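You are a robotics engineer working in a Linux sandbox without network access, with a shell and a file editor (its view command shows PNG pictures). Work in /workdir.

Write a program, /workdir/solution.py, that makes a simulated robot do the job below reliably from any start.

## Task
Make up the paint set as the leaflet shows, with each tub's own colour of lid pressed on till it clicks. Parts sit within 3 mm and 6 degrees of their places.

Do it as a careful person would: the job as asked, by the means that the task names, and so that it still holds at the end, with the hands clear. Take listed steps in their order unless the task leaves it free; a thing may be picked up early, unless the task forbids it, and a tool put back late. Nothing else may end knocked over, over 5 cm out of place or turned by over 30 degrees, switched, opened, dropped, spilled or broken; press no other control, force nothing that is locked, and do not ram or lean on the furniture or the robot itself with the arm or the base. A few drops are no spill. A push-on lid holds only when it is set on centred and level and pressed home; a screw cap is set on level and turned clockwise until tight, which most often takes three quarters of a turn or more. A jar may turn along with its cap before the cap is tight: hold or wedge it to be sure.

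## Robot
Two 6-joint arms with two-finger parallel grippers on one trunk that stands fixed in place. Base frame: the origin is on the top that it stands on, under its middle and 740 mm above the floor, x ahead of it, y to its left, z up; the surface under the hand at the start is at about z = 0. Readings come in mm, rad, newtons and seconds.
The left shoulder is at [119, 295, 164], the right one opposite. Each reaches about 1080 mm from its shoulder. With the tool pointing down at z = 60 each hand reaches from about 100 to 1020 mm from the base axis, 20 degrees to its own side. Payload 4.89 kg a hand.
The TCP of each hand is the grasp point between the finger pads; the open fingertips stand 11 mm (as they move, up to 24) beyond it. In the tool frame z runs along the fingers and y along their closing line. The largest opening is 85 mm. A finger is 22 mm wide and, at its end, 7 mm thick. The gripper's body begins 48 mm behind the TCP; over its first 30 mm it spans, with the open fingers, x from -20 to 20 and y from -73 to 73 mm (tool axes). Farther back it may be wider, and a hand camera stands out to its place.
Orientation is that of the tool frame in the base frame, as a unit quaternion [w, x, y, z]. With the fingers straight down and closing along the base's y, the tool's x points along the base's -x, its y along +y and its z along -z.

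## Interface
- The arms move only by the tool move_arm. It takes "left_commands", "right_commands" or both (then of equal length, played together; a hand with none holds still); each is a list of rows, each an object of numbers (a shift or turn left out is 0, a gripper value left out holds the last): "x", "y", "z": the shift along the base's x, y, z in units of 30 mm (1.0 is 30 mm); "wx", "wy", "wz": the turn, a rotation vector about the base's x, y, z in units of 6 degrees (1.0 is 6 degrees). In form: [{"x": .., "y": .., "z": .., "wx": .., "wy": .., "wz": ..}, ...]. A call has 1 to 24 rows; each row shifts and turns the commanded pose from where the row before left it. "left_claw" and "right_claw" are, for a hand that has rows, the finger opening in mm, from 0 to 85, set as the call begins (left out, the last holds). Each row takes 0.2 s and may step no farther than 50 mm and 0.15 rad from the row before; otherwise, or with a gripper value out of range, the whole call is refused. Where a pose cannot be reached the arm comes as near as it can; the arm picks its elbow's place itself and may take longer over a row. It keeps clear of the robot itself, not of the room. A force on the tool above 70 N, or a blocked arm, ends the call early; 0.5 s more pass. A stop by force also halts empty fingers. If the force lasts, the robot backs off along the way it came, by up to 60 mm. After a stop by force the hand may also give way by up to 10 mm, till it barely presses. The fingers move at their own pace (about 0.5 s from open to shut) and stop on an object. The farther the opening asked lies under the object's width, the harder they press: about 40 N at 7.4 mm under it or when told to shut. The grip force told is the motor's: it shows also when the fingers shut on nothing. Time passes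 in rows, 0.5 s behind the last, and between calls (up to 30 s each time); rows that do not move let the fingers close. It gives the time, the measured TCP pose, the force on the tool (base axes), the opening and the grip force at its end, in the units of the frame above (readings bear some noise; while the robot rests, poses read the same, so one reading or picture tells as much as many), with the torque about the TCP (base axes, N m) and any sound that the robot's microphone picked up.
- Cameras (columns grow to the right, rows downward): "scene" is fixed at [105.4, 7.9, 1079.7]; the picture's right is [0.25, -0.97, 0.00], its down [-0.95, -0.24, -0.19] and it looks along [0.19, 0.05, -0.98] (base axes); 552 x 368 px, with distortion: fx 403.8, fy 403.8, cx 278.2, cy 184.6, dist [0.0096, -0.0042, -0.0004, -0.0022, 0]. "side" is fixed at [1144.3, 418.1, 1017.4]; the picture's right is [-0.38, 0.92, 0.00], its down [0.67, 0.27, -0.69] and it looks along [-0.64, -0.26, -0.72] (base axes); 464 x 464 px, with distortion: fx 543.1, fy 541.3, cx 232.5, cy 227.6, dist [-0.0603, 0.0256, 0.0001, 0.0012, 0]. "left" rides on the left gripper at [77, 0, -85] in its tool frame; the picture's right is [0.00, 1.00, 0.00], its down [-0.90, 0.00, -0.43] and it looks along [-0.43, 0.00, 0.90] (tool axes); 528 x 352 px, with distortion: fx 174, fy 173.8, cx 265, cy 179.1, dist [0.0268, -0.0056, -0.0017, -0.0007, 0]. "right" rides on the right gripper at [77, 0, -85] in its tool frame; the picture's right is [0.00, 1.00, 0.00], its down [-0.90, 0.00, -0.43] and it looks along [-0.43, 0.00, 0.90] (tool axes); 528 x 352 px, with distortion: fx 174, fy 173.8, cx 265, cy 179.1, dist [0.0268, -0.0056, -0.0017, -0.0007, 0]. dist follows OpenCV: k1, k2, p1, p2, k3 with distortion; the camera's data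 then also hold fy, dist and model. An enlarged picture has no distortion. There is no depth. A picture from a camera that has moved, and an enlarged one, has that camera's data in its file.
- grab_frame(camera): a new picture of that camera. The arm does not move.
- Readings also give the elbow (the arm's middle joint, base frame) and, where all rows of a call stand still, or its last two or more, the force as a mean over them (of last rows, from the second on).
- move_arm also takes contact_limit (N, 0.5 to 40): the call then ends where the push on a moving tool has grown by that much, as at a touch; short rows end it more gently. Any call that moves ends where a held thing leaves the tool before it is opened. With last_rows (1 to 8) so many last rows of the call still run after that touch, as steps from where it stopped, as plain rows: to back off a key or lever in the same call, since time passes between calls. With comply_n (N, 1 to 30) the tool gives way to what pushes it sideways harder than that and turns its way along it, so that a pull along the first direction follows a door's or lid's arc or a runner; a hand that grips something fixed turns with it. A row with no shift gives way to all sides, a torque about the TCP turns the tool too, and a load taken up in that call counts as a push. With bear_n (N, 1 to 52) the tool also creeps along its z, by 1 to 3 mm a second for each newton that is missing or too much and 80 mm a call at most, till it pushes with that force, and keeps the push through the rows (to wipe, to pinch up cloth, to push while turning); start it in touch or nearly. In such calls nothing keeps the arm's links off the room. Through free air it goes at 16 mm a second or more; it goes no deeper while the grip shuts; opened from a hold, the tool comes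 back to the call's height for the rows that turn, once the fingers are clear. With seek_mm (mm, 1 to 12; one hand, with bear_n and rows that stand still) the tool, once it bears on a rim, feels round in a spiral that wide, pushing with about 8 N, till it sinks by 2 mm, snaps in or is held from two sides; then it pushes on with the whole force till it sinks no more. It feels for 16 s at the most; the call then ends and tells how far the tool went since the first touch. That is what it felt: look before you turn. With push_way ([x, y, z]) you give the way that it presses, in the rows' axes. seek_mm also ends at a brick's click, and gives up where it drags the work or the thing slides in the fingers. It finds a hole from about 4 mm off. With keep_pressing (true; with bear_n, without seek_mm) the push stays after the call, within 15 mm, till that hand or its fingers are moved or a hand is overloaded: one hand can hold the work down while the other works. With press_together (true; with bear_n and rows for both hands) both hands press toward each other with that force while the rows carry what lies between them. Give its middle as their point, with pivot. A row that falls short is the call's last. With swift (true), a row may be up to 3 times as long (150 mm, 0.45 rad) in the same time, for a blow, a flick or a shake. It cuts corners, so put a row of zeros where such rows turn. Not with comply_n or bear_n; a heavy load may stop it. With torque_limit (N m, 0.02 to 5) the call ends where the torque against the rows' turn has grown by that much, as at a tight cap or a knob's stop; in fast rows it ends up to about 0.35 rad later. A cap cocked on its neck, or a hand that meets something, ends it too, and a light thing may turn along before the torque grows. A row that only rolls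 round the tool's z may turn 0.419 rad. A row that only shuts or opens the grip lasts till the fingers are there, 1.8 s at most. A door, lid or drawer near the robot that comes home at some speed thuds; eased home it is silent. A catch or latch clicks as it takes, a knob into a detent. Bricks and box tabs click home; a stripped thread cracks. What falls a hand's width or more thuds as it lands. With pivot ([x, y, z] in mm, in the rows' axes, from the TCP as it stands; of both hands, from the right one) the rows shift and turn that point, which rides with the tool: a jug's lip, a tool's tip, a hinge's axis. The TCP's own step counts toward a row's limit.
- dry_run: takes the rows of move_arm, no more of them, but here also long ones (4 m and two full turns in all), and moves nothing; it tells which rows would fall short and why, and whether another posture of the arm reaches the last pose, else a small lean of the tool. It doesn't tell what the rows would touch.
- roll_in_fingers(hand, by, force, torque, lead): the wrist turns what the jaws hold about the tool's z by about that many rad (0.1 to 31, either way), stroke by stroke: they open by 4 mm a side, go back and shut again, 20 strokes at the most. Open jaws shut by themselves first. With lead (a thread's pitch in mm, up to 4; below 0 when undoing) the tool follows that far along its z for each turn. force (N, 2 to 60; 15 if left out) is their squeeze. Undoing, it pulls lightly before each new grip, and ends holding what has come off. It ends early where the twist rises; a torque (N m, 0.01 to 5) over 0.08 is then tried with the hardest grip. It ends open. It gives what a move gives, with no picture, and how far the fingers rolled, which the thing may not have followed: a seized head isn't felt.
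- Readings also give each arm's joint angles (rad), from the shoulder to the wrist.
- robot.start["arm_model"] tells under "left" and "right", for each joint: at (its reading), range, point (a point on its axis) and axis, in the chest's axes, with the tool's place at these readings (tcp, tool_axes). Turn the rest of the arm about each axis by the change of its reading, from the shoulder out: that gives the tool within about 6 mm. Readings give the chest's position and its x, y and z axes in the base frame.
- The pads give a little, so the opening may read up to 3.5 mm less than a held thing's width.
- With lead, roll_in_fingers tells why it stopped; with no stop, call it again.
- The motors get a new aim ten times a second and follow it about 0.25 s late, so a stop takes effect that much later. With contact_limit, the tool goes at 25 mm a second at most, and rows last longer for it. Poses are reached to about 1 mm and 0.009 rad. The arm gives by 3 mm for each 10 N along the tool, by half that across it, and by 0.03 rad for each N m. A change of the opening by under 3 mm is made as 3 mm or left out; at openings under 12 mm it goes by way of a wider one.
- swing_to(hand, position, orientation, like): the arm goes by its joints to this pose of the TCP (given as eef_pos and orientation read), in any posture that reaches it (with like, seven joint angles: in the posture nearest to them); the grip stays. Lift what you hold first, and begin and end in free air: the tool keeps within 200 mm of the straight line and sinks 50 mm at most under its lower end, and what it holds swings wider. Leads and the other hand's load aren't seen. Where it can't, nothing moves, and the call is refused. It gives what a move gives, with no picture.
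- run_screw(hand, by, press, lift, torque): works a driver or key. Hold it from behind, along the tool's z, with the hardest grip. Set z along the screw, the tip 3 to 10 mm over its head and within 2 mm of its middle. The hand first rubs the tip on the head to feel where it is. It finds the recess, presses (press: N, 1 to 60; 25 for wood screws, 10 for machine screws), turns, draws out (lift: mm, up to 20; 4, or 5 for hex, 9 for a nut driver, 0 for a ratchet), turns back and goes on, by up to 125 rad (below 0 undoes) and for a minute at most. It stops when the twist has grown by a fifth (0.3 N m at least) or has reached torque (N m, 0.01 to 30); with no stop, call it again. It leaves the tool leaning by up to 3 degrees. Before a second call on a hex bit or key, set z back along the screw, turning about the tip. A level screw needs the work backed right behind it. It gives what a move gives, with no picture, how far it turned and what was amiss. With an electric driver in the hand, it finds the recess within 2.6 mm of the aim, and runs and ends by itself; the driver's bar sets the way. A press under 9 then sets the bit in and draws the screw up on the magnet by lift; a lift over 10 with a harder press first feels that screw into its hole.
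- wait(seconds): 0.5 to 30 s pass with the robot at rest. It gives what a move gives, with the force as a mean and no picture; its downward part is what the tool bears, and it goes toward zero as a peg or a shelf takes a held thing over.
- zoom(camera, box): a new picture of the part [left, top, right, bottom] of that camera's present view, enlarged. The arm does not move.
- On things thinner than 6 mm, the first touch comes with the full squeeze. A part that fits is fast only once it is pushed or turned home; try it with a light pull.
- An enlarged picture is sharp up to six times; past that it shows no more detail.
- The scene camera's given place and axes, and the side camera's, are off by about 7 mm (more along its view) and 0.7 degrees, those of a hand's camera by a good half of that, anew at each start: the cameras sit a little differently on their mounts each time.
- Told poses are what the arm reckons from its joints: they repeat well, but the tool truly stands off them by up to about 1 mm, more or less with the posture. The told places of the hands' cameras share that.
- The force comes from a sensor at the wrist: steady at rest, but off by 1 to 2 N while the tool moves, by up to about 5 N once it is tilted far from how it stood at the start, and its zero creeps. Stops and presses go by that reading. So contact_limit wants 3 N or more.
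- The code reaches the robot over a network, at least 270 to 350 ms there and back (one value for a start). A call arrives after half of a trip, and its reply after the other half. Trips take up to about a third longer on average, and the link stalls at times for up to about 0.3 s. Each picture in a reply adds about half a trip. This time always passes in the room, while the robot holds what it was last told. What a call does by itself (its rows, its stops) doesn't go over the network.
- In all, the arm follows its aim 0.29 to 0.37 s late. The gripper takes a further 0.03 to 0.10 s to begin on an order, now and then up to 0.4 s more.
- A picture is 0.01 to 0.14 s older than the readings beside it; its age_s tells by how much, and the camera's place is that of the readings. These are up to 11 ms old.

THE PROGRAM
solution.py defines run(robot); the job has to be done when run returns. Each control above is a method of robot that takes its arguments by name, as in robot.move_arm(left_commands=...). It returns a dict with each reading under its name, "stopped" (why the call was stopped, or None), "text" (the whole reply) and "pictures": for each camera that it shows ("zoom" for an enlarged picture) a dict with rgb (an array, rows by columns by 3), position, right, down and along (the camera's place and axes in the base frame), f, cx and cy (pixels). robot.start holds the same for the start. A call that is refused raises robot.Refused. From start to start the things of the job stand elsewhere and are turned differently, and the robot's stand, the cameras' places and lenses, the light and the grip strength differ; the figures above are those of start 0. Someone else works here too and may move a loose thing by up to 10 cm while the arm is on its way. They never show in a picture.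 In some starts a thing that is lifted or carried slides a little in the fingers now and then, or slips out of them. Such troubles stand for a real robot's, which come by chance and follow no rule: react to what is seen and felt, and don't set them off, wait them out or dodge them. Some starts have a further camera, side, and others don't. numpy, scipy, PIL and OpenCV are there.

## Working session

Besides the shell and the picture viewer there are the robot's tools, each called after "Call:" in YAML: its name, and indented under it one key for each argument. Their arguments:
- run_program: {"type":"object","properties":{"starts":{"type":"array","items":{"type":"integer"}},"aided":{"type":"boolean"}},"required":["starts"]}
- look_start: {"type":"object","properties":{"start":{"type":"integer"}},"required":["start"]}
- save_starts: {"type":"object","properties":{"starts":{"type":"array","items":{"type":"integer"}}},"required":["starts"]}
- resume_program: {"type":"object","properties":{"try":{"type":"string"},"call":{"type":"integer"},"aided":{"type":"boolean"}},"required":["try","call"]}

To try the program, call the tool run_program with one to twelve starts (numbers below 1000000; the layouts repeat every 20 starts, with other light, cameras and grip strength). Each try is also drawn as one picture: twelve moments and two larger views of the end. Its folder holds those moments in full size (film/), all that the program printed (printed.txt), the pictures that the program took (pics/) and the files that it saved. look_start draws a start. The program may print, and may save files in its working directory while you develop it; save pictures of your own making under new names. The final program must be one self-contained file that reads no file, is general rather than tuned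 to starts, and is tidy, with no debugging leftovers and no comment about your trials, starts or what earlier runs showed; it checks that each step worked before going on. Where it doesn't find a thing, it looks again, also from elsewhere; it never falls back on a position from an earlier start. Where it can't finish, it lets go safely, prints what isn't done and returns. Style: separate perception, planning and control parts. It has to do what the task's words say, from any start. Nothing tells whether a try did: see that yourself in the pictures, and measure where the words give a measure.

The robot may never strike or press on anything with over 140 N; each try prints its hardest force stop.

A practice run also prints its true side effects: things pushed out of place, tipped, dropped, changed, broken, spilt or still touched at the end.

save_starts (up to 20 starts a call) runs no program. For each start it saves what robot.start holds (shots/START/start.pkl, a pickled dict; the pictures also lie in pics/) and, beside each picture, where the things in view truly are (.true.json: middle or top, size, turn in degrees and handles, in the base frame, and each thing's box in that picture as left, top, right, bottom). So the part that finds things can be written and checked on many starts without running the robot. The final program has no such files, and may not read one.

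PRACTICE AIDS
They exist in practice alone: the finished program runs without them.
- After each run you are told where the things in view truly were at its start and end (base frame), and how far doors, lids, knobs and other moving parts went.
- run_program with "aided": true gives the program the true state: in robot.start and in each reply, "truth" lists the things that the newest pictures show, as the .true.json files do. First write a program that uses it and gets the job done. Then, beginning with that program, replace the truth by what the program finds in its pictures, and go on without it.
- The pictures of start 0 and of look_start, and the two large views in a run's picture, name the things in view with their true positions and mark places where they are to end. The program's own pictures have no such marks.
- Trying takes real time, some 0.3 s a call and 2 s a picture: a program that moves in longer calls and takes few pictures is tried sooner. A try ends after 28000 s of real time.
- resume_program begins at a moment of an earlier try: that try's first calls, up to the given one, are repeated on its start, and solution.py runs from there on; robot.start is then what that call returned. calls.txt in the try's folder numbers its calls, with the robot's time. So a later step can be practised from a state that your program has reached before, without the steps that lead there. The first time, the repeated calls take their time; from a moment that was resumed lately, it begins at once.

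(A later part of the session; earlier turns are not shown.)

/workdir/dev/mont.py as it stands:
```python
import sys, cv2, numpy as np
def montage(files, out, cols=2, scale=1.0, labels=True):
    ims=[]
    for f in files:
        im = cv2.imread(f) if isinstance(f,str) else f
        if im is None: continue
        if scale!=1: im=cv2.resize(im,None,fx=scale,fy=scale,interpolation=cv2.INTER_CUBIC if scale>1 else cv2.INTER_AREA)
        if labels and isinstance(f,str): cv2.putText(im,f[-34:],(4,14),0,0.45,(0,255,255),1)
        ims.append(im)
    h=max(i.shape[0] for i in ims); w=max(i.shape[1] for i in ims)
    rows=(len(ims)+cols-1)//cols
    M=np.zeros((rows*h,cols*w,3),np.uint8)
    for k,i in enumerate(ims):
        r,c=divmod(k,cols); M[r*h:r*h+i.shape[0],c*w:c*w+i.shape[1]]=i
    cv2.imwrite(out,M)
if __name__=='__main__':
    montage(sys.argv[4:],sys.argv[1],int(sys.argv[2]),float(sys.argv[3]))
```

```bash
cd /workdir; cat src/c_planning.py src/d_control.py
```

```text
# ======================================================================================================================
# Planning
# ======================================================================================================================

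CARRY_HEIGHT = 56       # of a carried part's lowest point: over the closed tubs
TRAVEL_HEIGHT = 200     # of the empty hand's TCP: over the brush
APPROACH = 55           # the straight run in to a grasp
RETREAT = 70            # and that away from a part that is let go
OVERLAP = 3.5           # how far the fingertips reach past the place where a part is gripped
AMPLE_ROOM = 6
STEEPEST_PITCH = 58 * DEG
YAWS = np.arange(24) * 15 * DEG

# A part that is taken goes to its seat; or onto the table, turned up as far as can be; or just out into the open.
TO_SEAT, TO_TURN_UP, TO_THE_OPEN = range(3)


class Transfer(NamedTuple):
    arm: Arm
    grasp: Pose
    deeper: float       # how far the fingers go on beyond the grasp unless they touch
    width: float
    opening: float
    target: int

    @property
    def ready(self):
        return self.grasp.shifted(-APPROACH * self.grasp.axis)


def steps_between(start, goal, step):
    return max(int(np.ceil(max(norm(goal.p - start.p) / step, norm(rotation_vector(goal.R @ start.R.T)) / 0.13))), 1)


def straight(start, goal, step=40):
    """Poses on the straight way from start (left out) to goal."""
    count, turn = steps_between(start, goal, step), rotation_vector(goal.R @ start.R.T)
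    return [Pose(start.p + t * (goal.p - start.p), rotation(t * turn) @ start.R) for t in np.arange(1, count + 1) / count]


def curved(start, goal, foot, bow, winding, step):
    """Poses from start (left out) to goal, bowed to the side, or round the arm's foot if bow is None.

    The tool turns the short way round, and by as many full turns more as winding says.
    """
    leans = [swing(-Z, pose.axis) for pose in (start, goal)]
    yaws = [bearing(-(rotation(-lean) @ pose.R)[:, 0]) for lean, pose in zip(leans, (start, goal))]
    turn = wrap(yaws[1] - yaws[0]) + 2 * np.pi * winding

    def places(t):
        line = start.p + t[:, None] * (goal.p - start.p)
        if bow is not None:
            return line + bow * np.sin(np.pi * t)[:, None] * unit(np.cross(Z, goal.p - start.p))
        radius, angle = (np.interp(t, (0, 1), [f((pose.p - foot)[:2]) for pose in (start, goal)])
                         for f in (norm, bearing))
        return foot + radius[:, None] * heading(angle) + line * Z

    speed = 20 * norm(np.diff(places(np.linspace(0, 1, 21)), axis=0)).max()
    count = int(max(speed / step, (abs(turn) + norm(leans[1] - leans[0])) / 0.135)) + 1
    ts = np.arange(1, count + 1) / count
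    return [Pose(p, rotation(leans[0] + t * (leans[1] - leans[0])) @ tool_axes(yaws[0] + t * turn))
            for t, p in zip(ts, places(ts))]


def upright_pitch(hold):
    """The tool's pitch at which a part that lies in the tool frame at hold stands upright."""
    return np.arctan2(hold.axis[0], -hold.axis[2])


def held_by_ends(hold):
    return abs(hold.axis[1]) > 0.7


def squared(shape, hold):
    """The hold once the pads have centred the part between them and squared it to their faces."""
    if held_by_ends(hold):
        axes, grip = rotation(-np.sign(hold.axis[1]) * 90 * DEG * X), shape.middle
    else:
        axes, grip = rotation(-upright_pitch(hold) * Y) @ DOWN, shape.grip
    return Pose(hold(grip) * [1, 0, 1] - axes @ grip, axes)


def seatable(shape, hold, slack=0.0):
    """Whether the tool leans little enough, when it holds the part upright, to put it in its seat."""
    return not held_by_ends(hold) and abs(upright_pitch(hold)) < (56 if shape is BRUSH else 27) * DEG + slack


def grasps(part, by_ends, fine):
    """Ways to take the part across its axis or by its ends.

    For each turn of the tool, a list of (cost, tool pose, how far the fingertips stay short of the full overlap).
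    """
    shape, axis = part.shape, part.pose.axis
    if by_ends:
        centre, tip, closings = part.pose(shape.middle), fingertip(shape.height), [axis, -axis]
    else:
        level = Y if part.pose.lean < 0.03 else unit(np.cross(Z, axis))
        centre, tip = part.pose(shape.grip), fingertip(shape.width)
        closings = [rotation(spin * DEG * axis) @ level for spin in range(0, 360, 5 if fine else 15)]
    shorts = (0, 3) + (9, 15) * by_ends + (6.5,) * (fine and shape is not BRUSH)
    lowers = (0, 18, 36) if shape is BRUSH else (0,)
    for closing, pitch in product(closings, np.array([0, 12, -12, 24, -24, 35, -35, 45, 54]) * DEG):
        slope, down = abs(closing[2]), unit(closing[2] * closing - Z)
        axes = np.column_stack([np.cross(closing, down), closing, down]) @ rotation(pitch * Y)
        if slope < 0.72 and angle_between(axes[:, 2], -Z) < STEEPEST_PITCH:
            yield [(5 * abs(pitch) + 8 * slope + 0.25 * abs(aside) + 0.4 * short + 0.2 * lower,
                    Pose(centre - lower * axis - axes @ [aside, 0, tip - OVERLAP + short], axes), short)
                   for aside, short, lower in product((0, 6, -6), shorts, lowers)]


def roomiest(options):
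    """From (room, choice) pairs in order of preference: the first with ample room, else the best that fits at all."""
    best, most = None, 0
    for tried, (room, choice) in enumerate(options):
        if room >= AMPLE_ROOM:
            return choice
        if room > most:
            best, most = choice, room
        if best is not None and tried > 150:
            break
    return best


class Planner:
    """Chooses poses and ways for one arm at a time, while the other is parked."""

    def __init__(self, world, arms):
        self.world, self.arms = world, arms
        self.parked = {arm: arm.solid(arm.parked()) for arm in arms}
        self.refused, self.rests = [], []

    def obstacles(self, arm, without=None):
        return self.world.obstacles(without) + [solid for other, solid in self.parked.items() if other is not arm]

    def refuse(self, arm, tool):
        """Note a pose that did not work out."""
        self.refused.append((arm, tool))

    def forget(self):
        self.refused, self.rests = [], []

    def was_refused(self, arm, tool):
        return any(a is arm and norm(pose.p - tool.p) < 20 and np.trace(pose.R.T @ tool.R) > 2.85
                   for a, pose in self.refused)

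    @staticmethod
    def room(arm, tools, gap, obstacles, load=None, snug=False):
        """The least spare room of arm, hand and load at these poses; below 0 where they touch or fall short."""
        skin = hand_skin(round(gap), snug)
        if load is not None:
            skin = Balls(np.concatenate([skin.centres, load]), np.concatenate([skin.radii, np.full(len(load), 3.0)]))
        hands = [Balls(tool(skin.centres), skin.radii) for tool in tools]
        room = Balls.joined(hands).clearance(obstacles, floor=0.5)
        if room < -2:
            return room
        postures = [arm.posture(tool) for tool in tools]
        if None in postures or (abs(np.diff([roll for _, _, roll in postures])) > 2).any():
            return -np.inf
        own = min(hand.clearance([Balls.along(*inner, *outer[:2])]) for hand, (inner, outer, _) in zip(hands, postures))
        links = Balls.joined(Balls.along(*inner[1:], *outer).grown(10) for inner, outer, _ in postures)
        return min(room, own, links.clearance(obstacles, floor=0)) if own > 0 else -np.inf

    def routes(self, arm, start, goal, gap, height, **carrying):
        """Free ways from start to goal: the direct ones, then those by way of a pose in the middle of the arm's range."""
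        yield from islice(self.direct_routes(arm, start, goal, gap, height, **carrying), 3)
        for pan, high in product((0, 45, -45), (280, 200)):
            middle = arm.easy_pose(arm.sign * pan * DEG, 420, high)
            first = next(self.direct_routes(arm, start, middle, gap, min(height, high), **carrying), None)
            if first:
                yield from (first + second for second in
                            islice(self.direct_routes(arm, middle, goal, gap, min(height, high), **carrying), 1))

    def direct_routes(self, arm, start, goal, gap, height, step=40, load=None):
        """Free ways from start to goal, the roomy ones first: straight up to the height or more, across, and down."""
        obstacles, tight = self.obstacles(arm), []
        excused = 0 if arm.posture(start) else 2        # steps in which an arm at its limits gets away from them
        for lift in (0, 40, 90, 150, 230) + (-40, -80, -120) * (load is None):
            a, b = (pose.shifted(max(height + lift - pose.p[2], 0) * Z) for pose in (start, goal))
            rise, fall = (straight(p, q, step) if norm(p.p - q.p) > 0.1 else [] for p, q in ((start, a), (b, goal)))
            arrival = self.room(arm, [b] + fall, gap, obstacles)
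            if arrival < 0 or None in map(arm.posture, rise) and not excused:
                continue
            for bow, winding in product((0, None, 50, -50, 100, -100, 160, -160), (0, 1, -1)):
                across = curved(a, b, arm.foot, bow, winding, step)
                room = self.room(arm, across[excused:-1] or across[-1:], gap, obstacles, load)
                if room > min(4, 0.8 * arrival) * (len(across) > 2):
                    yield rise + across + fall
                elif room > -2:
                    tight.append((room, rise + across + fall))
        yield from (path for _, path in sorted(tight, key=lambda entry: -entry[0]))

    def transfer(self, part, tools, active):
        """How to move the part on: straight to its seat if that can be done. Tools holds each arm's present pose."""
        shape, onward = part.shape, {}
        obstacles = {arm: sorted(self.obstacles(arm, without=part), key=lambda o: o.distance(part.pose.p[None])[0])
                     for arm in self.arms}

        @lru_cache
        def options(by_ends, snug):
            found = []
            for variants, arm in product(grasps(part, by_ends, snug), self.arms):
                first = variants[0][1]
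                if arm.posture(first) and not self.was_refused(arm, first):
                    effort = self.effort(arm, tools[arm], first) + 1.5 * (arm is not active)
                    found += [(cost + effort, arm, grasp, short) for cost, grasp, short in variants]
            return sorted(found, key=lambda option: option[0])

        def rooms(by_ends, target, spare):
            width, snug = shape.height if by_ends else shape.width, spare < 5
            for _, arm, grasp, short in options(by_ends, snug):
                plan, hold = Transfer(arm, grasp, short, width, width + spare, target), grasp.inverse() @ part.pose
                key = (arm, target, *np.round(hold.p), *np.round(hold.axis, 1))
                if not onward.get(key, True) or target == TO_SEAT and not seatable(shape, hold):
                    continue
                if min(box.distance(hold(shape.surface)).min() for box in [PALM] + HOUSINGS) < 3:
                    continue
                room = self.room(arm, [grasp], width, obstacles[arm], snug=snug)
                if room > 0:
                    way = [grasp] + straight(grasp, plan.ready, 28) + [grasp.shifted(CARRY_HEIGHT * Z)]
                    room = min(room, self.room(arm, way, plan.opening, obstacles[arm], snug=snug))
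                if room > 0 and key not in onward:
                    onward[key] = (self.seating(arm, part, hold, grasp) if target == TO_SEAT else
                                   self.resting(arm, part, hold, grasp, target)) is not None
                yield room if onward.get(key) else -1, plan

        ways = [(False, TO_SEAT), (False, TO_TURN_UP)]
        ways += [(True, TO_THE_OPEN), (False, TO_THE_OPEN)] * (shape is not BRUSH)
        for way, spare in chain(product(ways, (16, 7)), product(ways, [3])):
            if plan := roomiest(rooms(*way, spare)):
                return plan
        return None

    @staticmethod
    def effort(arm, tool, goal):
        """A cost for turning the wrist from the tool's pose to the goal, and for coming near the arm's limits."""
        roll, now = arm.posture(goal)[2], (arm.posture(tool) or (0, 0, 0))[2]
        stretch = max(abs(norm((goal.p - arm.foot)[:2]) - 570) - 240, 0)
        return 0.5 * abs(roll - now) + 0.6 * max(abs(roll) - 2, 0) + 0.04 * stretch

    def overhead(self, plan):
        """The pose straight over the plan's ready pose, at travel height or as near to it as the arm gets."""
        poses = (plan.ready.shifted(rise * Z) for rise in np.arange(TRAVEL_HEIGHT - plan.ready.p[2], 0, -25))
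        obstacles = self.obstacles(plan.arm)
        return next((pose for pose in poses if self.room(plan.arm, [pose], plan.opening, obstacles) > 0), plan.ready)

    def by_effort(self, arm, tool, goals):
        goals = [goal for goal in goals if arm.posture(goal) and not self.was_refused(arm, goal)]
        return sorted(goals, key=lambda goal: self.effort(arm, tool, goal))

    def seating(self, arm, part, hold, tool):
        """The tool's pose that puts the held part in its seat."""
        seat = self.world.holder(part.seat.p)
        obstacles = [o for o in self.obstacles(arm, without=part)
                     if not (isinstance(o, Body) and norm((o.pose.p - seat)[:2]) < 5)]
        axes = [tool_axes(yaw, upright_pitch(hold)) for yaw in YAWS]
        goals = self.by_effort(arm, tool, [Pose(seat - R @ hold.p, R) for R in axes])
        return roomiest((self.room(arm, [goal, goal.shifted((CARRY_HEIGHT - seat[2]) * Z),
                                         goal.shifted(-RETREAT * goal.axis)], part.shape.width + 12, obstacles), goal)
                        for goal in goals)

    def free_places(self, part, near):
        """Clear places on the table that both arms reach: the handiest first, those used before last."""
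        places = np.array(list(product(np.arange(150, 500, 30.0), np.arange(-300, 301, 30.0), [10.0])))
        clear = np.min([o.distance(places) for o in self.world.obstacles(without=part)], axis=0)
        good = (clear > 45) & np.all([abs(norm((places - arm.foot)[:, :2]) - 550) < 210 for arm in self.arms], axis=0)
        cost = norm(places - near) - 4 * np.minimum(clear, 70 + 2 * part.shape.size)
        cost += sum(1000 * (norm(places - rest) < 80) for rest in self.rests)
        chosen = []
        for place in places[good][np.argsort(cost[good])]:
            if all(norm(place - other) > 80 for other in chosen):
                chosen.append(place)
        return chosen[:4]

    def resting(self, arm, part, hold, tool, target):
        """The tool's pose that sets the held part on the table: upright if that can be, else on its side."""
        upright = upright_pitch(hold)
        pitches = [upright - np.sign(upright) * left * DEG for left in (0, 9, 18) if part.shape is not BRUSH]
        if (tool @ hold).lean > 115 * DEG or part.shape is BRUSH or target == TO_THE_OPEN:
            pitches += [wrap(upright + turn * DEG) for turn in (90, -90, 97, -97)]
        if target == TO_THE_OPEN:
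            pitches = [0] if held_by_ends(hold) else pitches + [wrap(upright + np.pi)]
        obstacles = self.obstacles(arm, without=part)
        for pitch in (p for p in pitches if abs(p) < STEEPEST_PITCH):
            for place in self.free_places(part, tool.p):
                goals = []
                for axes in (tool_axes(yaw, pitch) for yaw in YAWS):
                    held = Pose(np.zeros(3), axes) @ hold
                    rest = (place - held(part.shape.middle)) * [1, 1, 0] - part.shape.lowest(held) * Z
                    goals.append(Pose(rest, axes))
                goal = roomiest((min(self.room(arm, [goal, goal.shifted(-RETREAT * goal.axis),
                                                     goal.shifted(CARRY_HEIGHT * Z)], part.shape.width + 12, obstacles),
                                     min(o.distance((goal @ hold)(part.shape.surface)).min() for o in obstacles) - 10),
                                 goal) for goal in self.by_effort(arm, tool, goals))
                if goal:
                    return goal
        return None

    def pressing(self, arm, part, tool, gap):
        """The tool's pose with the shut fingertips on the seated lid."""
        top = self.world.holder(part.seat(part.shape.height * Z))
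        goals = self.by_effort(arm, tool, [Pose(top + fingertip(gap) * Z, tool_axes(yaw)) for yaw in YAWS])
        obstacles = self.obstacles(arm, without=part)
        return roomiest((self.room(arm, [goal, goal.shifted(APPROACH * Z)], gap, obstacles), goal) for goal in goals)

    def lookouts(self, arm, tool, point, height, slant, count):
        """Up to count poses, turned far apart, whose camera sees the point at about this slant from the vertical."""
        obstacles = self.obstacles(arm)
        shifts = [np.zeros(3)] + [r * heading(a) for r in (50, 100, 150) for a in YAWS[::3]]

        def lookout(yaw):
            axes = tool_axes(yaw)
            for lift, shift in product((0, 60), shifts):
                drop = height + lift - CAMERA.p[2] - point[2]
                goal = Pose((point + shift) * [1, 1, 0] + (height + lift) * Z
                            + axes[:, 0] * (drop * np.tan(slant) - CAMERA.p[0]), axes)
                seen = (goal @ CAMERA).local(point)
                in_view = abs(seen[0]) < 0.7 * seen[2] and -0.65 * seen[2] < seen[1] < 0.1 * seen[2]
                if in_view and self.room(arm, [goal], WIDE_OPEN, obstacles) > AMPLE_ROOM:
                    return goal
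            return None

        goals = self.by_effort(arm, tool, [goal for goal in map(lookout, YAWS[::2]) if goal])
        chosen = goals[:1]
        while len(chosen) < min(count, len(goals)):
            chosen.append(min(goals, key=lambda goal: max(goal.R[:, 0] @ other.R[:, 0] for other in chosen)))
        chosen.sort(key=lambda goal: arm.posture(goal)[2])
        return min(chosen, chosen[::-1], key=lambda order: sum(self.effort(arm, tool, goal) for goal in order[:1]))


# ======================================================================================================================
# Control
# ======================================================================================================================

class Trouble(Exception):
    """A step did not work out."""


class Blocked(Trouble):
    """A hand has no free way to a pose."""


class Stuck(Trouble):
    """A part cannot be found or cannot be taken."""


class Link:
    """Calls the robot, and keeps its latest readings and the clicks that it has heard."""

    def __init__(self, robot):
        self.robot, self.readings, self.clicks = robot, robot.start, 0

    def call(self, name, **arguments):
        try:
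            reply = getattr(self.robot, name)(**arguments)
        except self.robot.Refused as refusal:
            raise Trouble(f'{name} was refused: {refusal}') from refusal
        if 'left_eef_pos' in reply:
            self.readings = reply
        self.clicks += sum(line.startswith('heard') and ('snap' in line or 'click' in line)
                           for line in reply['text'].splitlines())
        return reply

    def picture(self, camera, box=None):
        if box is None:
            return self.call('grab_frame', camera=camera)['pictures'][camera]
        return self.call('zoom', camera=camera, box=[int(round(edge)) for edge in box])['pictures']['zoom']


def told_pose(picture):
    left, _, right = np.linalg.svd(np.column_stack([picture['right'], picture['down'], picture['along']]))
    return Pose(picture['position'], left @ right)


def zoom_box(full, pixel, factor):
    """The box in the full view that enlarges it by factor, as nearly round the pixel as the view's borders allow."""
    half = full.size / 2 / factor
    middle = np.clip(pixel, half, full.size - half)
    return [*(middle - half), *(middle + half)]


class Hand:
    """Drives one arm and its gripper, and takes pictures with its camera."""

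    def __init__(self, link, arm):
        self.link, self.arm, self.side = link, arm, arm.side
        self.aim, self.claw = self.measured, WIDE_OPEN
        self.camera, self.calibrated = CAMERA, False
        self.full = View(link.robot.start['pictures'][self.side], CAMERA, [])
        self.part = self.hold = None

    def reading(self, name):
        return self.link.readings[f'{self.side}_{name}']

    @property
    def measured(self):
        w, x, y, z = self.reading('orientation')
        return Pose(self.reading('eef_pos'), Rotation.from_quat([x, y, z, w]).as_matrix())

    @property
    def gap(self):
        return self.reading('finger_gap')

    @property
    def gripping(self):
        return self.gap > self.claw + 2.2

    @property
    def load(self):
        return self.part.at(self.measured @ self.hold)

    def check_grip(self):
        if self.part and not self.gripping:
            raise Trouble(f'the {self.part.name} slipped out of the fingers')

    def is_at(self, pose, distance, turn=4 * DEG):
        return norm(self.aim.p - pose.p) < distance and norm(rotation_vector(pose.R @ self.aim.R.T)) < turn

    def rows(self, path):
        """The rows that lead the commanded pose along the path."""
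        steps = [np.concatenate([(b.p - a.p) / 30, rotation_vector(b.R @ a.R.T) / (6 * DEG)])
                 for a, b in zip([self.aim] + path, path)]
        return [dict(zip(('x', 'y', 'z', 'wx', 'wy', 'wz'), map(float, step))) for step in steps]

    def reaches(self, path):
        """Whether the robot finds the whole path within reach."""
        samples = path[::-(len(path) // 24 + 1)][::-1]
        return 'fall short' not in self.link.call('dry_run', **{f'{self.side}_commands': self.rows(samples)})['text']

    def follow(self, path, claw=None, **limits):
        """Move along the path. Gives whether the robot stopped on the way."""
        self.claw = self.claw if claw is None else claw
        for first in range(0, len(path), 24):
            piece = path[first:first + 24]
            reply = self.link.call('move_arm', **{f'{self.side}_commands': self.rows(piece),
                                                  f'{self.side}_claw': float(self.claw)}, **limits)
            miss, turn = self.measured.p - piece[-1].p, rotation_vector(self.measured.R @ piece[-1].R.T)
            if reply['stopped'] or norm(miss) > 8 or norm(turn) > 0.06:
                self.aim = self.measured
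                return True
            # A reading scatters more than the commanded pose drifts, so it corrects the aim only in part.
            self.aim = piece[-1] if limits else Pose(piece[-1].p + 0.25 * miss, rotation(0.25 * turn) @ piece[-1].R)
        return False

    def travel(self, path, claw=None):
        """Move along a path that has to be free."""
        stopped = self.follow(path, claw)
        self.check_grip()
        if stopped:
            raise Trouble(f'the {self.side} arm was stopped: {self.link.readings["stopped"] or "it fell short"}')

    def shift(self, by, step=30):
        self.travel(straight(self.aim, self.aim.shifted(by), step))

    def feel(self, goal, force, step=4):
        """Move slowly to the goal, or till the push has grown by force. Gives whether it touched."""
        return self.follow(straight(self.aim, goal, step), contact_limit=force)

    def seek(self, force, width):
        """Bear down, and feel round in a spiral of this width till the held part sinks into its seat."""
        self.link.call('move_arm', **{f'{self.side}_commands': self.rows([self.aim] * 3)},
                       bear_n=force, seek_mm=width, push_way=[0, 0, -1])
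        self.aim = self.measured

    def set_claw(self, claw):
        self.follow([self.aim] * 4, claw)

    def look(self, point=None, factor=1):
        """A view through the hand's camera, enlarged round the point if one is given."""
        box = None
        if point is not None:
            box = zoom_box(self.full, self.full.project(point, self.aim @ self.camera), factor)
        picture = self.link.picture(self.side, box)
        tool = Pose(self.measured.p, told_pose(picture).R @ CAMERA.R.T)
        screens = [box.grown(1.5).within(tool) for box in finger_boxes(self.gap) + [PALM]]
        return View(picture, tool @ self.camera, screens + [self.arm.links(tool)]), tool
```

```bash
cd /workdir; cat src/e_job.py
```

```text
# ======================================================================================================================
# The job
# ======================================================================================================================

ATTEMPTS = 10           # for each part
SAFE_HEIGHT = 420       # of the TCP: over everything on the table
CLEAR_HEIGHT = 130      # of the TCP: over everything but the brush and the leaflet
SQUEEZE = 9             # how far under a part's width the fingers are told to shut
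TOUCH, SEAT_PUSH, LID_PUSH, LID_TOP_PUSH = 4, 9, 16, 34


class Job:
    def __init__(self, robot):
        self.link, self.world = Link(robot), World()
        arms = [Arm(side, robot.start['arm_model'][side]['point'][0]) for side in ('left', 'right')]
        self.hands = {arm: Hand(self.link, arm) for arm in arms}
        self.planner = Planner(self.world, arms)
        self.hand = None                    # the hand that is out over the table; the other is parked
        self.scene_shift = np.zeros(3)      # corrects the scene camera's told place

    # ---- Moving ------------------------------------------------------------------------------------------------------

    def go(self, goal, claw=None, height=TRAVEL_HEIGHT, then=()):
        """Take the active hand to the goal by a free way; the poses in then have to be in reach from there."""
        hand, options = self.hand, {}
        if hand.part:
            load = hand.hold(hand.part.shape.surface)
            height = CARRY_HEIGHT - min((load @ pose.R.T)[:, 2].min() for pose in (hand.aim, goal))
            options = dict(step=28, load=load)
        gap = hand.gap if claw is None else claw
        for path in islice(self.planner.routes(hand.arm, hand.aim, goal, gap, height, **options), 5):
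            if hand.reaches(path + list(then)):
                return hand.travel(path + [goal], claw)
        for pose in [goal, *then]:
            self.planner.refuse(hand.arm, pose)
        raise Blocked(f'the {hand.side} hand has no free way to {goal.p.round()}')

    def park(self):
        if self.hand:
            self.go(self.hand.arm.parked(), height=280)
            self.hand = None

    def use(self, arm):
        """Make this arm's hand the active one."""
        if self.hand is not self.hands[arm]:
            self.park()
            self.hand = self.hands[arm]
        return self.hand

    def lookouts(self, point, height, slant, count):
        """Visit poses that look at the point, with the active hand if that has enough of them."""
        arms = sorted(self.hands, key=lambda arm: (self.hands[arm] is not self.hand, abs(norm(point - arm.foot) - 520)))
        for arm in arms[:1] if self.hand and self.hand.part else arms:
            goals = self.planner.lookouts(arm, self.hands[arm].aim, point, height, slant, count)
            if len(goals) == count:
                self.use(arm)
                if not self.hand.calibrated and self.world.holder and not self.hand.part:
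                    self.calibrate()
                for goal in goals:
                    self.go(goal, None if self.hand.part else WIDE_OPEN, height=goal.p[2])
                    yield goal
                return

    # ---- Looking -----------------------------------------------------------------------------------------------------

    def look(self, point=None, factor=1):
        view, tool = self.hand.look(point, factor)
        view.screens += self.screens(self.hand.arm)
        return view, tool

    def screens(self, but=None):
        stand = [STAND.within(self.world.stand).grown(4)] if self.world.stand else []
        return stand + POST + [solid for arm, solid in self.planner.parked.items() if arm is not but]

    def take_in(self, views):
        """Bring the world up to date with these views."""
        holder = locate_holder(views, self.world)
        if holder:
            self.world.holder = holder.pose
        locate_loose(views, self.world)
        return holder is not None

    def survey(self):
        """Park, and look at the whole table through the scene camera."""
        self.park()
        picture = self.link.picture('scene')
        full = View(picture, told_pose(picture).shifted(self.scene_shift), [])
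        self.world.stand = locate_stand(full) or self.world.stand
        corners = full.project(np.array(list(product((0, 620), (-470, 470), [0]))))
        low, high = np.maximum(corners.min(0), 0), np.minimum(corners.max(0), full.size)
        views = []
        for first in product((0, 0.44), repeat=2):
            box = [*(low + np.array(first) * (high - low)), *(low + (np.array(first) + 0.56) * (high - low))]
            views.append(View(self.link.picture('scene', box), full.pose, self.screens()))
        return views

    def sweep(self, near):
        """Views through a hand's camera from above all of the table, beginning near a point."""
        points = np.array(list(product((170.0, 400.0), (-300.0, 0.0, 300.0), [0.0])))
        for point in points[np.argsort(norm(points - near))]:
            for _ in self.lookouts(point, 280, 10 * DEG, 1):
                yield [self.look()[0]]

    def wider_views(self, near):
        """Views of the table, first round a point and then farther and farther off."""
        for _ in self.lookouts(near * [1, 1, 0], 220, 15 * DEG, 2):
            yield [self.look()[0]]
        if not (self.hand and self.hand.part):
            yield self.survey()
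        yield from self.sweep(near)

    def calibrate(self):
        """Find how the active hand's camera truly sits, from views of the holder's rings."""
        hand, world = self.hand, self.world
        for _ in range(3):
            tools, fits = [], []
            goals = self.planner.lookouts(hand.arm, hand.aim, world.holder(14 * Z), 130, 12 * DEG, 4)
            for goal in goals:
                self.go(goal, WIDE_OPEN, height=goal.p[2] if tools else TRAVEL_HEIGHT)
                view, tool = self.look(world.holder(14 * Z), 2.2)
                fit = locate_holder([view], world, np.array([10, 10, 10, 0.02, 0.02, 0.1]))
                if fit:
                    tools.append(tool)
                    fits.append(fit)
            if len(fits) >= 3:
                camera, holder, misfit = calibrate(tools, fits, CAMERA)
                if misfit < 0.8:
                    hand.camera, hand.calibrated, world.holder = camera, True, holder
                    return
            self.take_in([self.look()[0]])
        raise Trouble(f"the {hand.side} hand's camera could not be calibrated")

    def prepare(self):
        """Clear the view, find the things, and bring the scene camera into line with a hand's."""
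        for hand in self.hands.values():
            hand.shift(max(SAFE_HEIGHT - hand.aim.p[2], 0) * Z, step=40)
        for hand in self.hands.values():
            self.hand = hand
            self.park()
        world = self.world
        views = self.survey()
        seen = world.holder if self.take_in(views) else None
        if not seen and not any(map(self.take_in, self.sweep(300 * X))):
            raise Trouble('the holder was not found')
        self.use(min(self.hands, key=lambda arm: abs(norm(world.holder.p - arm.foot) - 500)))
        self.calibrate()
        if seen and norm(world.holder.p - seen.p) < 30:
            self.scene_shift = world.holder.p - seen.p
            world.stand = world.stand and world.stand.shifted(self.scene_shift)
            for thing in world.parts + [world.block]:
                thing.pose = thing.pose and thing.pose.shifted(self.scene_shift)
        sweep = self.sweep(world.holder.p)
        while world.missing() and (more := next(sweep, None)):
            self.take_in(more)
        world.strangers = [Balls.along((place, place + 60 * Z, 55)) for area, _, place in locate_strays(views, world)
                           if area > 1600 and all(norm(place - body.middle) > 110 for body in world.bodies())]

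    def search(self, part):
        """Look for a part whose place is not known: at stray patches of its colour, and where it may have sunk in."""
        world, tried = self.world, []
        near = 300 * X if part.hint is None else part.hint
        for views in self.wider_views(near):
            self.take_in(views)
            if part.pose:
                return
            holes = [world.holder @ part.seat]
            if part is world.brush and world.block.pose:
                holes.append(world.block.pose.shifted(BRUSH_IN_BLOCK))
            hints = [place for _, _, place in locate_strays(views, world, [part.colour])][:2]
            for hint in hints + [hole(part.shape.middle) for hole in holes if norm((near - hole.p)[:2]) < 50]:
                if all(norm(hint - other) > 15 for other in tried):
                    tried.append(hint)
                    if self.examine(part, hint):
                        return
        raise Stuck(f'the {part.name} was not found')

    def examine(self, part, hint):
        """Find out from several sides how the part lies near the hint."""
        factor = 1.8 if part.shape is BRUSH else 3
        views = [self.look(hint, factor)[0] for _ in self.lookouts(hint, 115, 28 * DEG, 3)]
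        pose = views and solve_pose(views, part, hint, self.world.bodies(without=part))
        if pose:
            part.examined, part.upset = True, pose.lean > 10 * DEG or pose.p[2] > 4
            self.world.move(part, pose if part.upset else Pose(pose(part.shape.middle) * [1, 1, 0]))
        return bool(pose)

    def measure(self, part):
        """Refine the place of the part under the hand. Gives whether it was there."""
        world = self.world
        view, _ = self.look(part.at(part.pose).middle, 2.5)
        thing = world.block if part is world.brush and world.brush_in_block else part
        others = [] if thing is world.block else world.bodies(without=part)
        was = thing.pose
        _, quality, guess = spot(view, thing.at(was), others, 20)
        if np.isnan(quality) and part.examined:
            return True
        if quality > 0.5:
            others = [part.at(guess.shifted(BRUSH_IN_BLOCK))] if thing is world.block else others
            fit = fit_level([view], thing, guess, others)
            if fit.support > 0.6:
                world.move(thing, fit.pose)
                return True
        self.take_in([self.look()[0]])
        if norm(thing.pose.p - was.p) < 10:
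            part.pose, part.hint, part.upset, thing.pose = None, was.p, thing is part, None
            raise Trouble(f'the {part.name} is not as it was seen')
        return False

    def measure_hold(self, view, tool):
        """Refine how the part lies in the fingers."""
        hand, others = self.hand, self.world.bodies()
        best = None
        for slide, pitch in product((0, 7, -7), (0, 0.25, -0.25, 0.6, -0.6)):
            guess = tool @ hand.hold.shifted(slide * Z).nudged(np.array([0, 0, 0, 0, pitch, 0]), hand.part.shape.grip)
            fit = fit_thing([view], hand.part, guess, others, IN_FINGERS * (1 if best is None else 3), (6, 3, 1.5, 1.2))
            best = fit if best is None or fit.support > best.support + 0.05 else best
            if best.support > 0.8:
                break
        if best.support < 0.55:
            raise Trouble(f'the {hand.part.name} does not show as expected in the fingers')
        hand.hold = tool.inverse() @ best.pose

    def is_seated(self, part, views):
        """Whether the views show the part in its seat."""
        seat, others = self.world.holder @ part.seat, self.world.bodies(without=part)
        wobble = np.array([0, 0, 0, 0.03, 0.03, 0]) * (part.shape is BRUSH)
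        fit = fit_thing(views, part, seat, others, IN_SEAT + wobble, reaches=(3, 1.5, 1.2))
        return fit.support > 0.55 and is_near(part, fit.pose, seat)

    # ---- Handling ----------------------------------------------------------------------------------------------------

    def approach(self, part):
        """Bring a hand to where it is ready to take the part, which is measured from there. Gives the plan."""
        measured, moves = False, 0
        for _ in range(30):
            tools = {arm: hand.aim for arm, hand in self.hands.items()}
            plan = self.planner.transfer(part, tools, self.hand and self.hand.arm)
            if plan is None or moves > 8:
                break
            hand = self.use(plan.arm)
            above = self.planner.overhead(plan)
            if measured and hand.is_at(plan.ready, 25, 20 * DEG):
                return plan
            with suppress(Blocked):
                if not hand.calibrated:
                    self.calibrate()
                elif norm((hand.aim.p - plan.ready.p)[:2]) > 30:
                    self.go(above, plan.opening, then=[plan.ready, plan.grasp])
                    self.take_in([self.look()[0]])
                else:
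                    self.go(plan.ready, plan.opening, height=min(hand.aim.p[2], above.p[2]), then=[plan.grasp])
                    measured = self.measure(part)
                moves += 1
        part.hint, part.pose = part.pose.p, None
        raise Stuck(f'no way was found to take the {part.name}')

    def take(self, part, plan):
        """Grip the part and lift it."""
        hand, part.examined, part.clicked = self.hand, False, False
        if not hand.reaches([plan.ready, plan.grasp]):
            self.planner.refuse(plan.arm, plan.grasp)
            raise Trouble(f'the {part.name} is out of reach this way')
        hand.follow(straight(hand.aim, plan.ready, 10), plan.opening)
        hand.feel(plan.grasp.shifted(plan.deeper * plan.grasp.axis), TOUCH + 1)
        if plan.grasp.local(hand.aim.p)[2] < -2.5:
            self.planner.refuse(plan.arm, plan.grasp)
            hand.shift(-APPROACH * plan.grasp.axis)
            raise Trouble(f'the fingers met something on their way round the {part.name}')
        hand.set_claw(plan.width - SQUEEZE)
        if abs(hand.gap - plan.width) > 3.5:
            self.planner.refuse(plan.arm, plan.grasp)
            self.let_go(plan.opening)
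            raise Trouble(f'the fingers did not close on the {part.name}')
        hand.part, hand.hold = part, squared(part.shape, hand.measured.inverse() @ part.pose)
        self.world.lose(part, part.pose.p)
        self.world.brush_in_block &= part is not self.world.brush
        hand.shift(max(CARRY_HEIGHT - part.shape.lowest(hand.load.pose), 25) * Z, step=15)

    def let_go(self, opening):
        """Open the fingers and draw them back."""
        hand = self.hand
        hand.part = None
        hand.set_claw(opening)
        hand.shift(-RETREAT * hand.aim.axis)

    def set_down(self, target):
        """Put the held part on a free place of the table."""
        hand, part = self.hand, self.hand.part
        if target == TO_TURN_UP:
            self.measure_hold(*self.look(hand.load.middle, 2.5))
        for _ in range(5):
            goal = self.planner.resting(hand.arm, part, hand.hold, hand.aim, target)
            if goal is None:
                break
            with suppress(Blocked):
                self.go(goal.shifted(CARRY_HEIGHT * Z), then=[goal])
                hand.feel(goal.shifted(-6 * Z), TOUCH)
                if hand.measured.p[2] < goal.p[2] + 8:
                    part.hint = hand.load.middle
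                    self.planner.rests.append(part.hint)
                    return self.let_go(hand.gap + 20)
                self.planner.refuse(hand.arm, goal)
                hand.shift(CARRY_HEIGHT * Z)
                self.take_in([self.look()[0]])
        raise Trouble(f'no place was found to set the {part.name} down')

    def hover(self, part):
        """Carry the part over its seat, and measure both from there. Gives the tool's pose that seats it."""
        hand, world, measured, searched = self.hand, self.world, False, False
        for _ in range(10):
            goal = self.planner.seating(hand.arm, part, hand.hold, hand.aim)
            if goal is None or not seatable(part.shape, hand.hold, 7 * DEG):
                raise Trouble(f'the {part.name} cannot be seated as it is held')
            above = goal.shifted((CARRY_HEIGHT - part.seat.p[2]) * Z)
            if measured and hand.is_at(above, 16, 10 * DEG):
                hand.travel(straight(hand.aim, above, 10))
                return goal
            with suppress(Blocked):
                self.go(above, then=[goal])
                between = (hand.load.middle + world.holder(part.seat.p)) / 2
                view, tool = self.look(between, 1.7 if part.shape is BRUSH else 2.2)
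                self.measure_hold(view, tool)
                holder = locate_holder([view], world, also=[part.at(tool @ hand.hold)])
                measured = searched or holder is not None
                if holder:
                    world.holder = holder.pose
                elif not searched:
                    searched = any(map(self.take_in, chain([[self.look()[0]]], self.wider_views(world.holder.p))))
                    if not searched:
                        raise Trouble('the holder was not found')
        raise Trouble(f'the {part.name} could not be brought over its seat')

    def insert(self, part):
        """Lower the held part into its seat: with a touch, then a push, then a search round the rim."""
        hand, clicks, lid = self.hand, self.link.clicks, part.shape is LID
        push, slack = (LID_PUSH, 3) if lid else (SEAT_PUSH, 3 if part.shape is TUB else 10)
        for _ in range(3):
            goal = self.hover(part)
            for step in (lambda: hand.feel(goal.shifted(-7 * Z), TOUCH),
                         lambda: hand.feel(Pose([*hand.aim.p[:2], goal.p[2] - 11], hand.aim.R), push, step=1.5),
                         lambda: hand.seek(push, 3)):
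                step()
                hand.check_grip()
                left = hand.measured.p[2] - goal.p[2]
                if self.link.clicks > clicks if lid else left < slack:
                    return
                if left < -9 and abs(hand.reading('ft_force')[2]) < TOUCH:
                    self.world.lose(part.base, self.world.holder(part.seat.p))
                    raise Trouble(f'the {part.base.name} is not under its lid')
            if left < slack:
                return
            hand.shift((CARRY_HEIGHT - part.seat.p[2] - left) * Z, step=15)
        raise Trouble(f'the {part.name} does not go into its seat')

    def press_lid(self, lid):
        """Press a lid that lies on its tub with the shut fingertips, and listen for its click."""
        gap, clicks = 10, self.link.clicks
        for arm in sorted(self.hands, key=lambda arm: self.hands[arm] is not self.hand):
            goal = self.planner.pressing(arm, lid, self.hands[arm].aim, gap)
            if goal:
                hand = self.use(arm)
                self.go(goal.shifted(30 * Z), gap, height=goal.p[2] + 40, then=[goal])
                hand.set_claw(gap)
                hand.feel(goal.shifted(-6 * Z), TOUCH, step=2)
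                if hand.measured.p[2] < goal.p[2] + 5:
                    hand.feel(goal.shifted(-16 * Z), LID_TOP_PUSH, step=1.5)
                hand.shift(APPROACH * Z)
                hand.set_claw(WIDE_OPEN)
                lid.clicked = self.link.clicks > clicks
                return

    def seat(self, part):
        """Put the held part in its seat, let go, and see that it sits there."""
        world, clicks = self.world, self.link.clicks
        self.insert(part)
        part.hint = world.holder(part.seat(part.shape.middle))
        self.let_go(part.shape.width + 13)
        view, _ = self.look(part.hint, 1.8 if part.shape is BRUSH else 2.4)
        part.clicked = part.shape is LID and self.link.clicks > clicks
        holder = locate_holder([view], world, also=[part.at(world.holder @ part.seat)])
        world.holder = holder.pose if holder else world.holder
        if not (self.is_seated(part, [view]) or part.clicked):
            raise Trouble(f'the {part.name} does not show in its seat')
        if not self.accept(part):
            raise Trouble(f'the {part.name} did not click')

    def accept(self, part):
        """Take a part that shows in its seat as placed; a lid has to have clicked, and is pressed if it has not."""
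        if part.shape is LID and not part.clicked:
            self.press_lid(part)
        part.placed = part.shape is not LID or part.clicked
        if part.placed:
            part.pose = None
        return part.placed

    def recover(self, trouble):
        """After trouble: leave the hand empty and clear of things."""
        print(f'Trouble: {trouble}.')
        hand = self.hand
        if hand and hand.part and hand.gripping:
            with suppress(Trouble):
                self.set_down(TO_THE_OPEN)
        if hand and hand.part:
            with suppress(Trouble):
                if hand.gripping:
                    hand.feel(hand.aim.shifted(-(hand.part.shape.lowest(hand.load.pose) + 6) * Z), TOUCH)
                hand.part.hint = hand.load.middle
                if hand.gripping:
                    self.let_go(hand.gap + 13)
            hand.part = None
        if hand and hand.aim.p[2] < CLEAR_HEIGHT:
            with suppress(Trouble):
                hand.shift((CLEAR_HEIGHT - hand.aim.p[2]) * Z)

    # ---- The steps ---------------------------------------------------------------------------------------------------

    def install(self, part):
        """Get one part into its seat, wherever and however it lies."""
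        self.planner.forget()
        patience = ATTEMPTS
        while patience > 0 and not part.placed and (part.base is None or part.base.placed):
            patience -= 1
            try:
                if part.pose is None:
                    self.search(part)
                if not (is_near(part, part.pose, self.world.holder @ part.seat) and self.accept(part)):
                    plan = self.approach(part)
                    self.take(part, plan)
                    if plan.target == TO_SEAT:
                        self.seat(part)
                    else:
                        self.set_down(plan.target)
            except Trouble as trouble:
                patience -= 4 * isinstance(trouble, Stuck)
                self.recover(trouble)

    def inspect(self):
        """Look at the set from two sides; a part that does not show in its seat is to be done again."""
        world = self.world
        middle = world.holder(25 * X + 30 * Z)
        views = [self.look(middle, 1.6)[0] for _ in self.lookouts(middle, 215, 25 * DEG, 2)]
        holder = views and locate_holder(views, world)
        if holder:
            world.holder = holder.pose
            covered = [part.base for part in world.parts if part.placed]
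            for part in world.parts:
                if part.placed and part not in covered and not self.is_seated(part, views):
                    print(f'Trouble: the {part.name} no longer shows in its seat.')
                    world.lose(part, world.holder(part.seat(part.shape.middle)))

    def run(self):
        parts, prepared = self.world.parts, False
        for final in (False, False, True):
            try:
                if not prepared:
                    self.prepare()
                    prepared = True
                for part in parts:
                    self.install(part)
                if not final:
                    self.inspect()
            except Trouble as trouble:
                self.recover(trouble)
            if all(part.placed for part in parts):
                break
        with suppress(Trouble):
            self.park()
        undone = [part.name for part in parts if not part.placed]
        print(f'Not done: {", ".join(undone)}.' if undone else 'The paint set is made up.')


def run(robot):
    Job(robot).run()
```

```bash
cd /workdir; cat tmp/t4.py; cat dev/lib.py; ls shots | tr '\n' ' '; cat dev/ed.py; ls runs | tail -20
```

```text
import sys; sys.path.insert(0,'dev')
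from lib import *
# kinematics against logged joints
L=pickle.load(open('runs/004_start0/log.pkl','rb'))+pickle.load(open('runs/006_start0/log.pkl','rb'))
A={'left':Arm('left',(60,420)),'right':Arm('right',(60,-420))}
print([ (round(A[l['hand']].posture(Pose(l['pos'],l['R']))[2],2),round(l['q'][6],2)) if A[l['hand']].posture(Pose(l['pos'],l['R'])) else ('none',l['q'][6]) for l in L[::3] if l['hand'] in A])
print(CAMERA.R.T)
for s in range(10):
    S=start(s); T={}
    for k in (s,s+20,s+40): T.update(truth(k))
    w=World(); t=time.time()
    pic=S['pictures']['scene']; sol=[A[h].solid(Pose(S[h+'_eef_pos'],Rq(S[h+'_orientation']))) for h in A]
    st=locate_stand(View(pic,told(pic),[])); lf=T['leaflet']; yaw=(lf['yaw']+90)*DEG
    print(s,'stand',st and (st.p-(np.array(lf['centre'])*[1,1,0]-96*heading(yaw)),round(np.degrees(bearing(st.R[:,0])-yaw),1)),round(time.time()-t,1))
    # planning on the truth
    w.stand=Pose(np.array(lf['centre'])*[1,1,0]-96*heading(yaw),rotation(yaw*Z)); h=T['paint holder']; R=rotation(h['yaw']*DEG*Z); w.holder=Pose(np.array(h['centre'])*[1,1,0]-R@[24.5,0,0],R)
    for p in w.parts[:-1]:
        n=p.name.replace(' tub',' paint tub').replace(' lid',' tub lid'); p.pose=Pose(np.array(T[n]['centre'])*[1,1,0]) if n in T else None
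    w.move(w.block,Pose(np.array(T['brush block']['centre'])*[1,1,0]))
    P=Planner(w,list(A.values())); tools={a:a.parked() for a in A.values()}; act=None; out=[]; t=time.time()
    for p in w.parts:
        if p.pose is None: out.append('??'); continue
        pl=P.transfer(p,tools,act)
        if pl is None: out.append('NONE'); continue
        if act not in (None,pl.arm):
            if next(P.routes(act,tools[act],act.parked(),46,340),None) is None: out.append('nopark')
            tools[act]=act.parked()
        act=pl.arm; hold=pl.grasp.inverse()@p.pose; r1=next(P.routes(act,tools[act],pl.ready,pl.opening,TRAVEL_HEIGHT),None)
        p.pose=None; g=P.seating(act,p,hold,pl.grasp) if pl.to_seat else P.resting(act,p,hold,pl.grasp)
        a=pl.grasp.shifted((CARRY_HEIGHT-lowest(p.shape,pl.grasp@hold))*Z); b=g.shifted((CARRY_HEIGHT-(p.seat.p[2] if pl.to_seat else 0))*Z)
        r2=next(P.routes(act,a,b,p.shape.width,b.p[2],28,hold(p.shape.surface)),None)
        out.append(f"{act.side[0]}{'' if pl.to_seat else '!'}p{np.degrees(upright_pitch(hold)):.0f}:{r1 and len(r1)}/{r2 and len(r2)}z{r2 and round(max(q.p[2] for q in r2)-b.p[2])}")
        tools[act]=g.shifted(70*Z); p.placed=True
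    print('   ',*out,round(time.time()-t,1))
import sys,pickle,glob,json,time,numpy as np,cv2
sys.path.insert(0,'/workdir/dev')
from mont import montage
from util import start,truth,loadpic
for _f in sorted(glob.glob('/workdir/src/[a-e]_*.py')): exec(compile(open(_f).read(),_f,'exec'),globals())
np.set_printoptions(precision=2,suppress=True,linewidth=170)
def Rq(q): return Rotation.from_quat([q[1],q[2],q[3],q[0]]).as_matrix()
def told(pic):
    U,_,V=np.linalg.svd(np.c_[pic['right'],pic['down'],pic['along']]); return Pose(pic['position'],U@V)
def logview(l,mount):
    tool=Pose(l['pos'],told(l['pic']).R@CAMERA.R.T)
    v=View(l['pic'],tool@mount,[b.grown(1.5).within(tool) for b in finger_boxes(l['gap'])+[PALM]]); v.rgb=l['pic']['rgb']; v.tool=tool
    return v
def overlay(view,bodies,edges=(),scale=1,text=''):
    im=cv2.resize(view.rgb[:,:,::-1],None,fx=scale,fy=scale,interpolation=cv2.INTER_CUBIC).copy(); H,W=im.shape[:2]
    px=(np.stack(np.meshgrid(np.arange(W),np.arange(H)),-1)+.5)/scale-.5
    d=np.zeros((H,W)); c=np.zeros((H,W),int)
    for r in range(0,H,60): d[r:r+60],c[r:r+60]=view.render(px[r:r+60],bodies)
    e=np.zeros((H,W),bool); e[1:]|=c[1:]!=c[:-1]; e[:,1:]|=c[:,1:]!=c[:,:-1]
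    d=np.minimum(d,5000); e2=np.zeros((H,W),bool); e2[1:]|=abs(d[1:]-d[:-1])>6; e2[:,1:]|=abs(d[:,1:]-d[:,:-1])>6
    im[e2&(c!=HIDDEN)]=(0,255,0); im[e]=(255,255,0); im[c==HIDDEN]=im[c==HIDDEN]//2+np.array([0,0,50],np.uint8)
    for E in edges:
        for u in E.pixels: cv2.circle(im,tuple((((u+.5)*scale-.5)*16).astype(int)),16,(255,0,255),-1,cv2.LINE_AA,4)
    cv2.putText(im,text,(4,18),0,0.55,(0,255,255),1)
    return im
0 1 2 20 21 22 23 24 25 26 27 28 29 3 4 40 41 42 43 44 45 46 47 48 49 5 6 60 61 62 63 64 65 66 67 68 69 7 8 80 81 82 83 84 85 86 87 88 89 9 def sub(f,a,b,n=1):
    import glob
    f=glob.glob(f'/workdir/src/{f}_*.py')[0]; s=open(f).read()
    assert s.count(a)>=1 and (n==0 or s.count(a)==n),(s.count(a),a[:80])
    open(f,'w').write(s.replace(a,b))
def cut(f,a,b,new):
    import glob
    f=glob.glob(f'/workdir/src/{f}_*.py')[0]; s=open(f).read()
    assert s.count(a)==1,(s.count(a),a); i=s.index(a); j=s.index(b,i+1) if b else len(s)
    open(f,'w').write(s[:i]+new+s[j:])
011_start5
011_start6
012_start4
012_start5
012_start6
013_start23
013_start27
013_start28
013_start29
014_start23
015_start27
016_start40
016_start41
016_start42
016_start44
016_start45
016_start46
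016_start47
016_start48
016_start49
```

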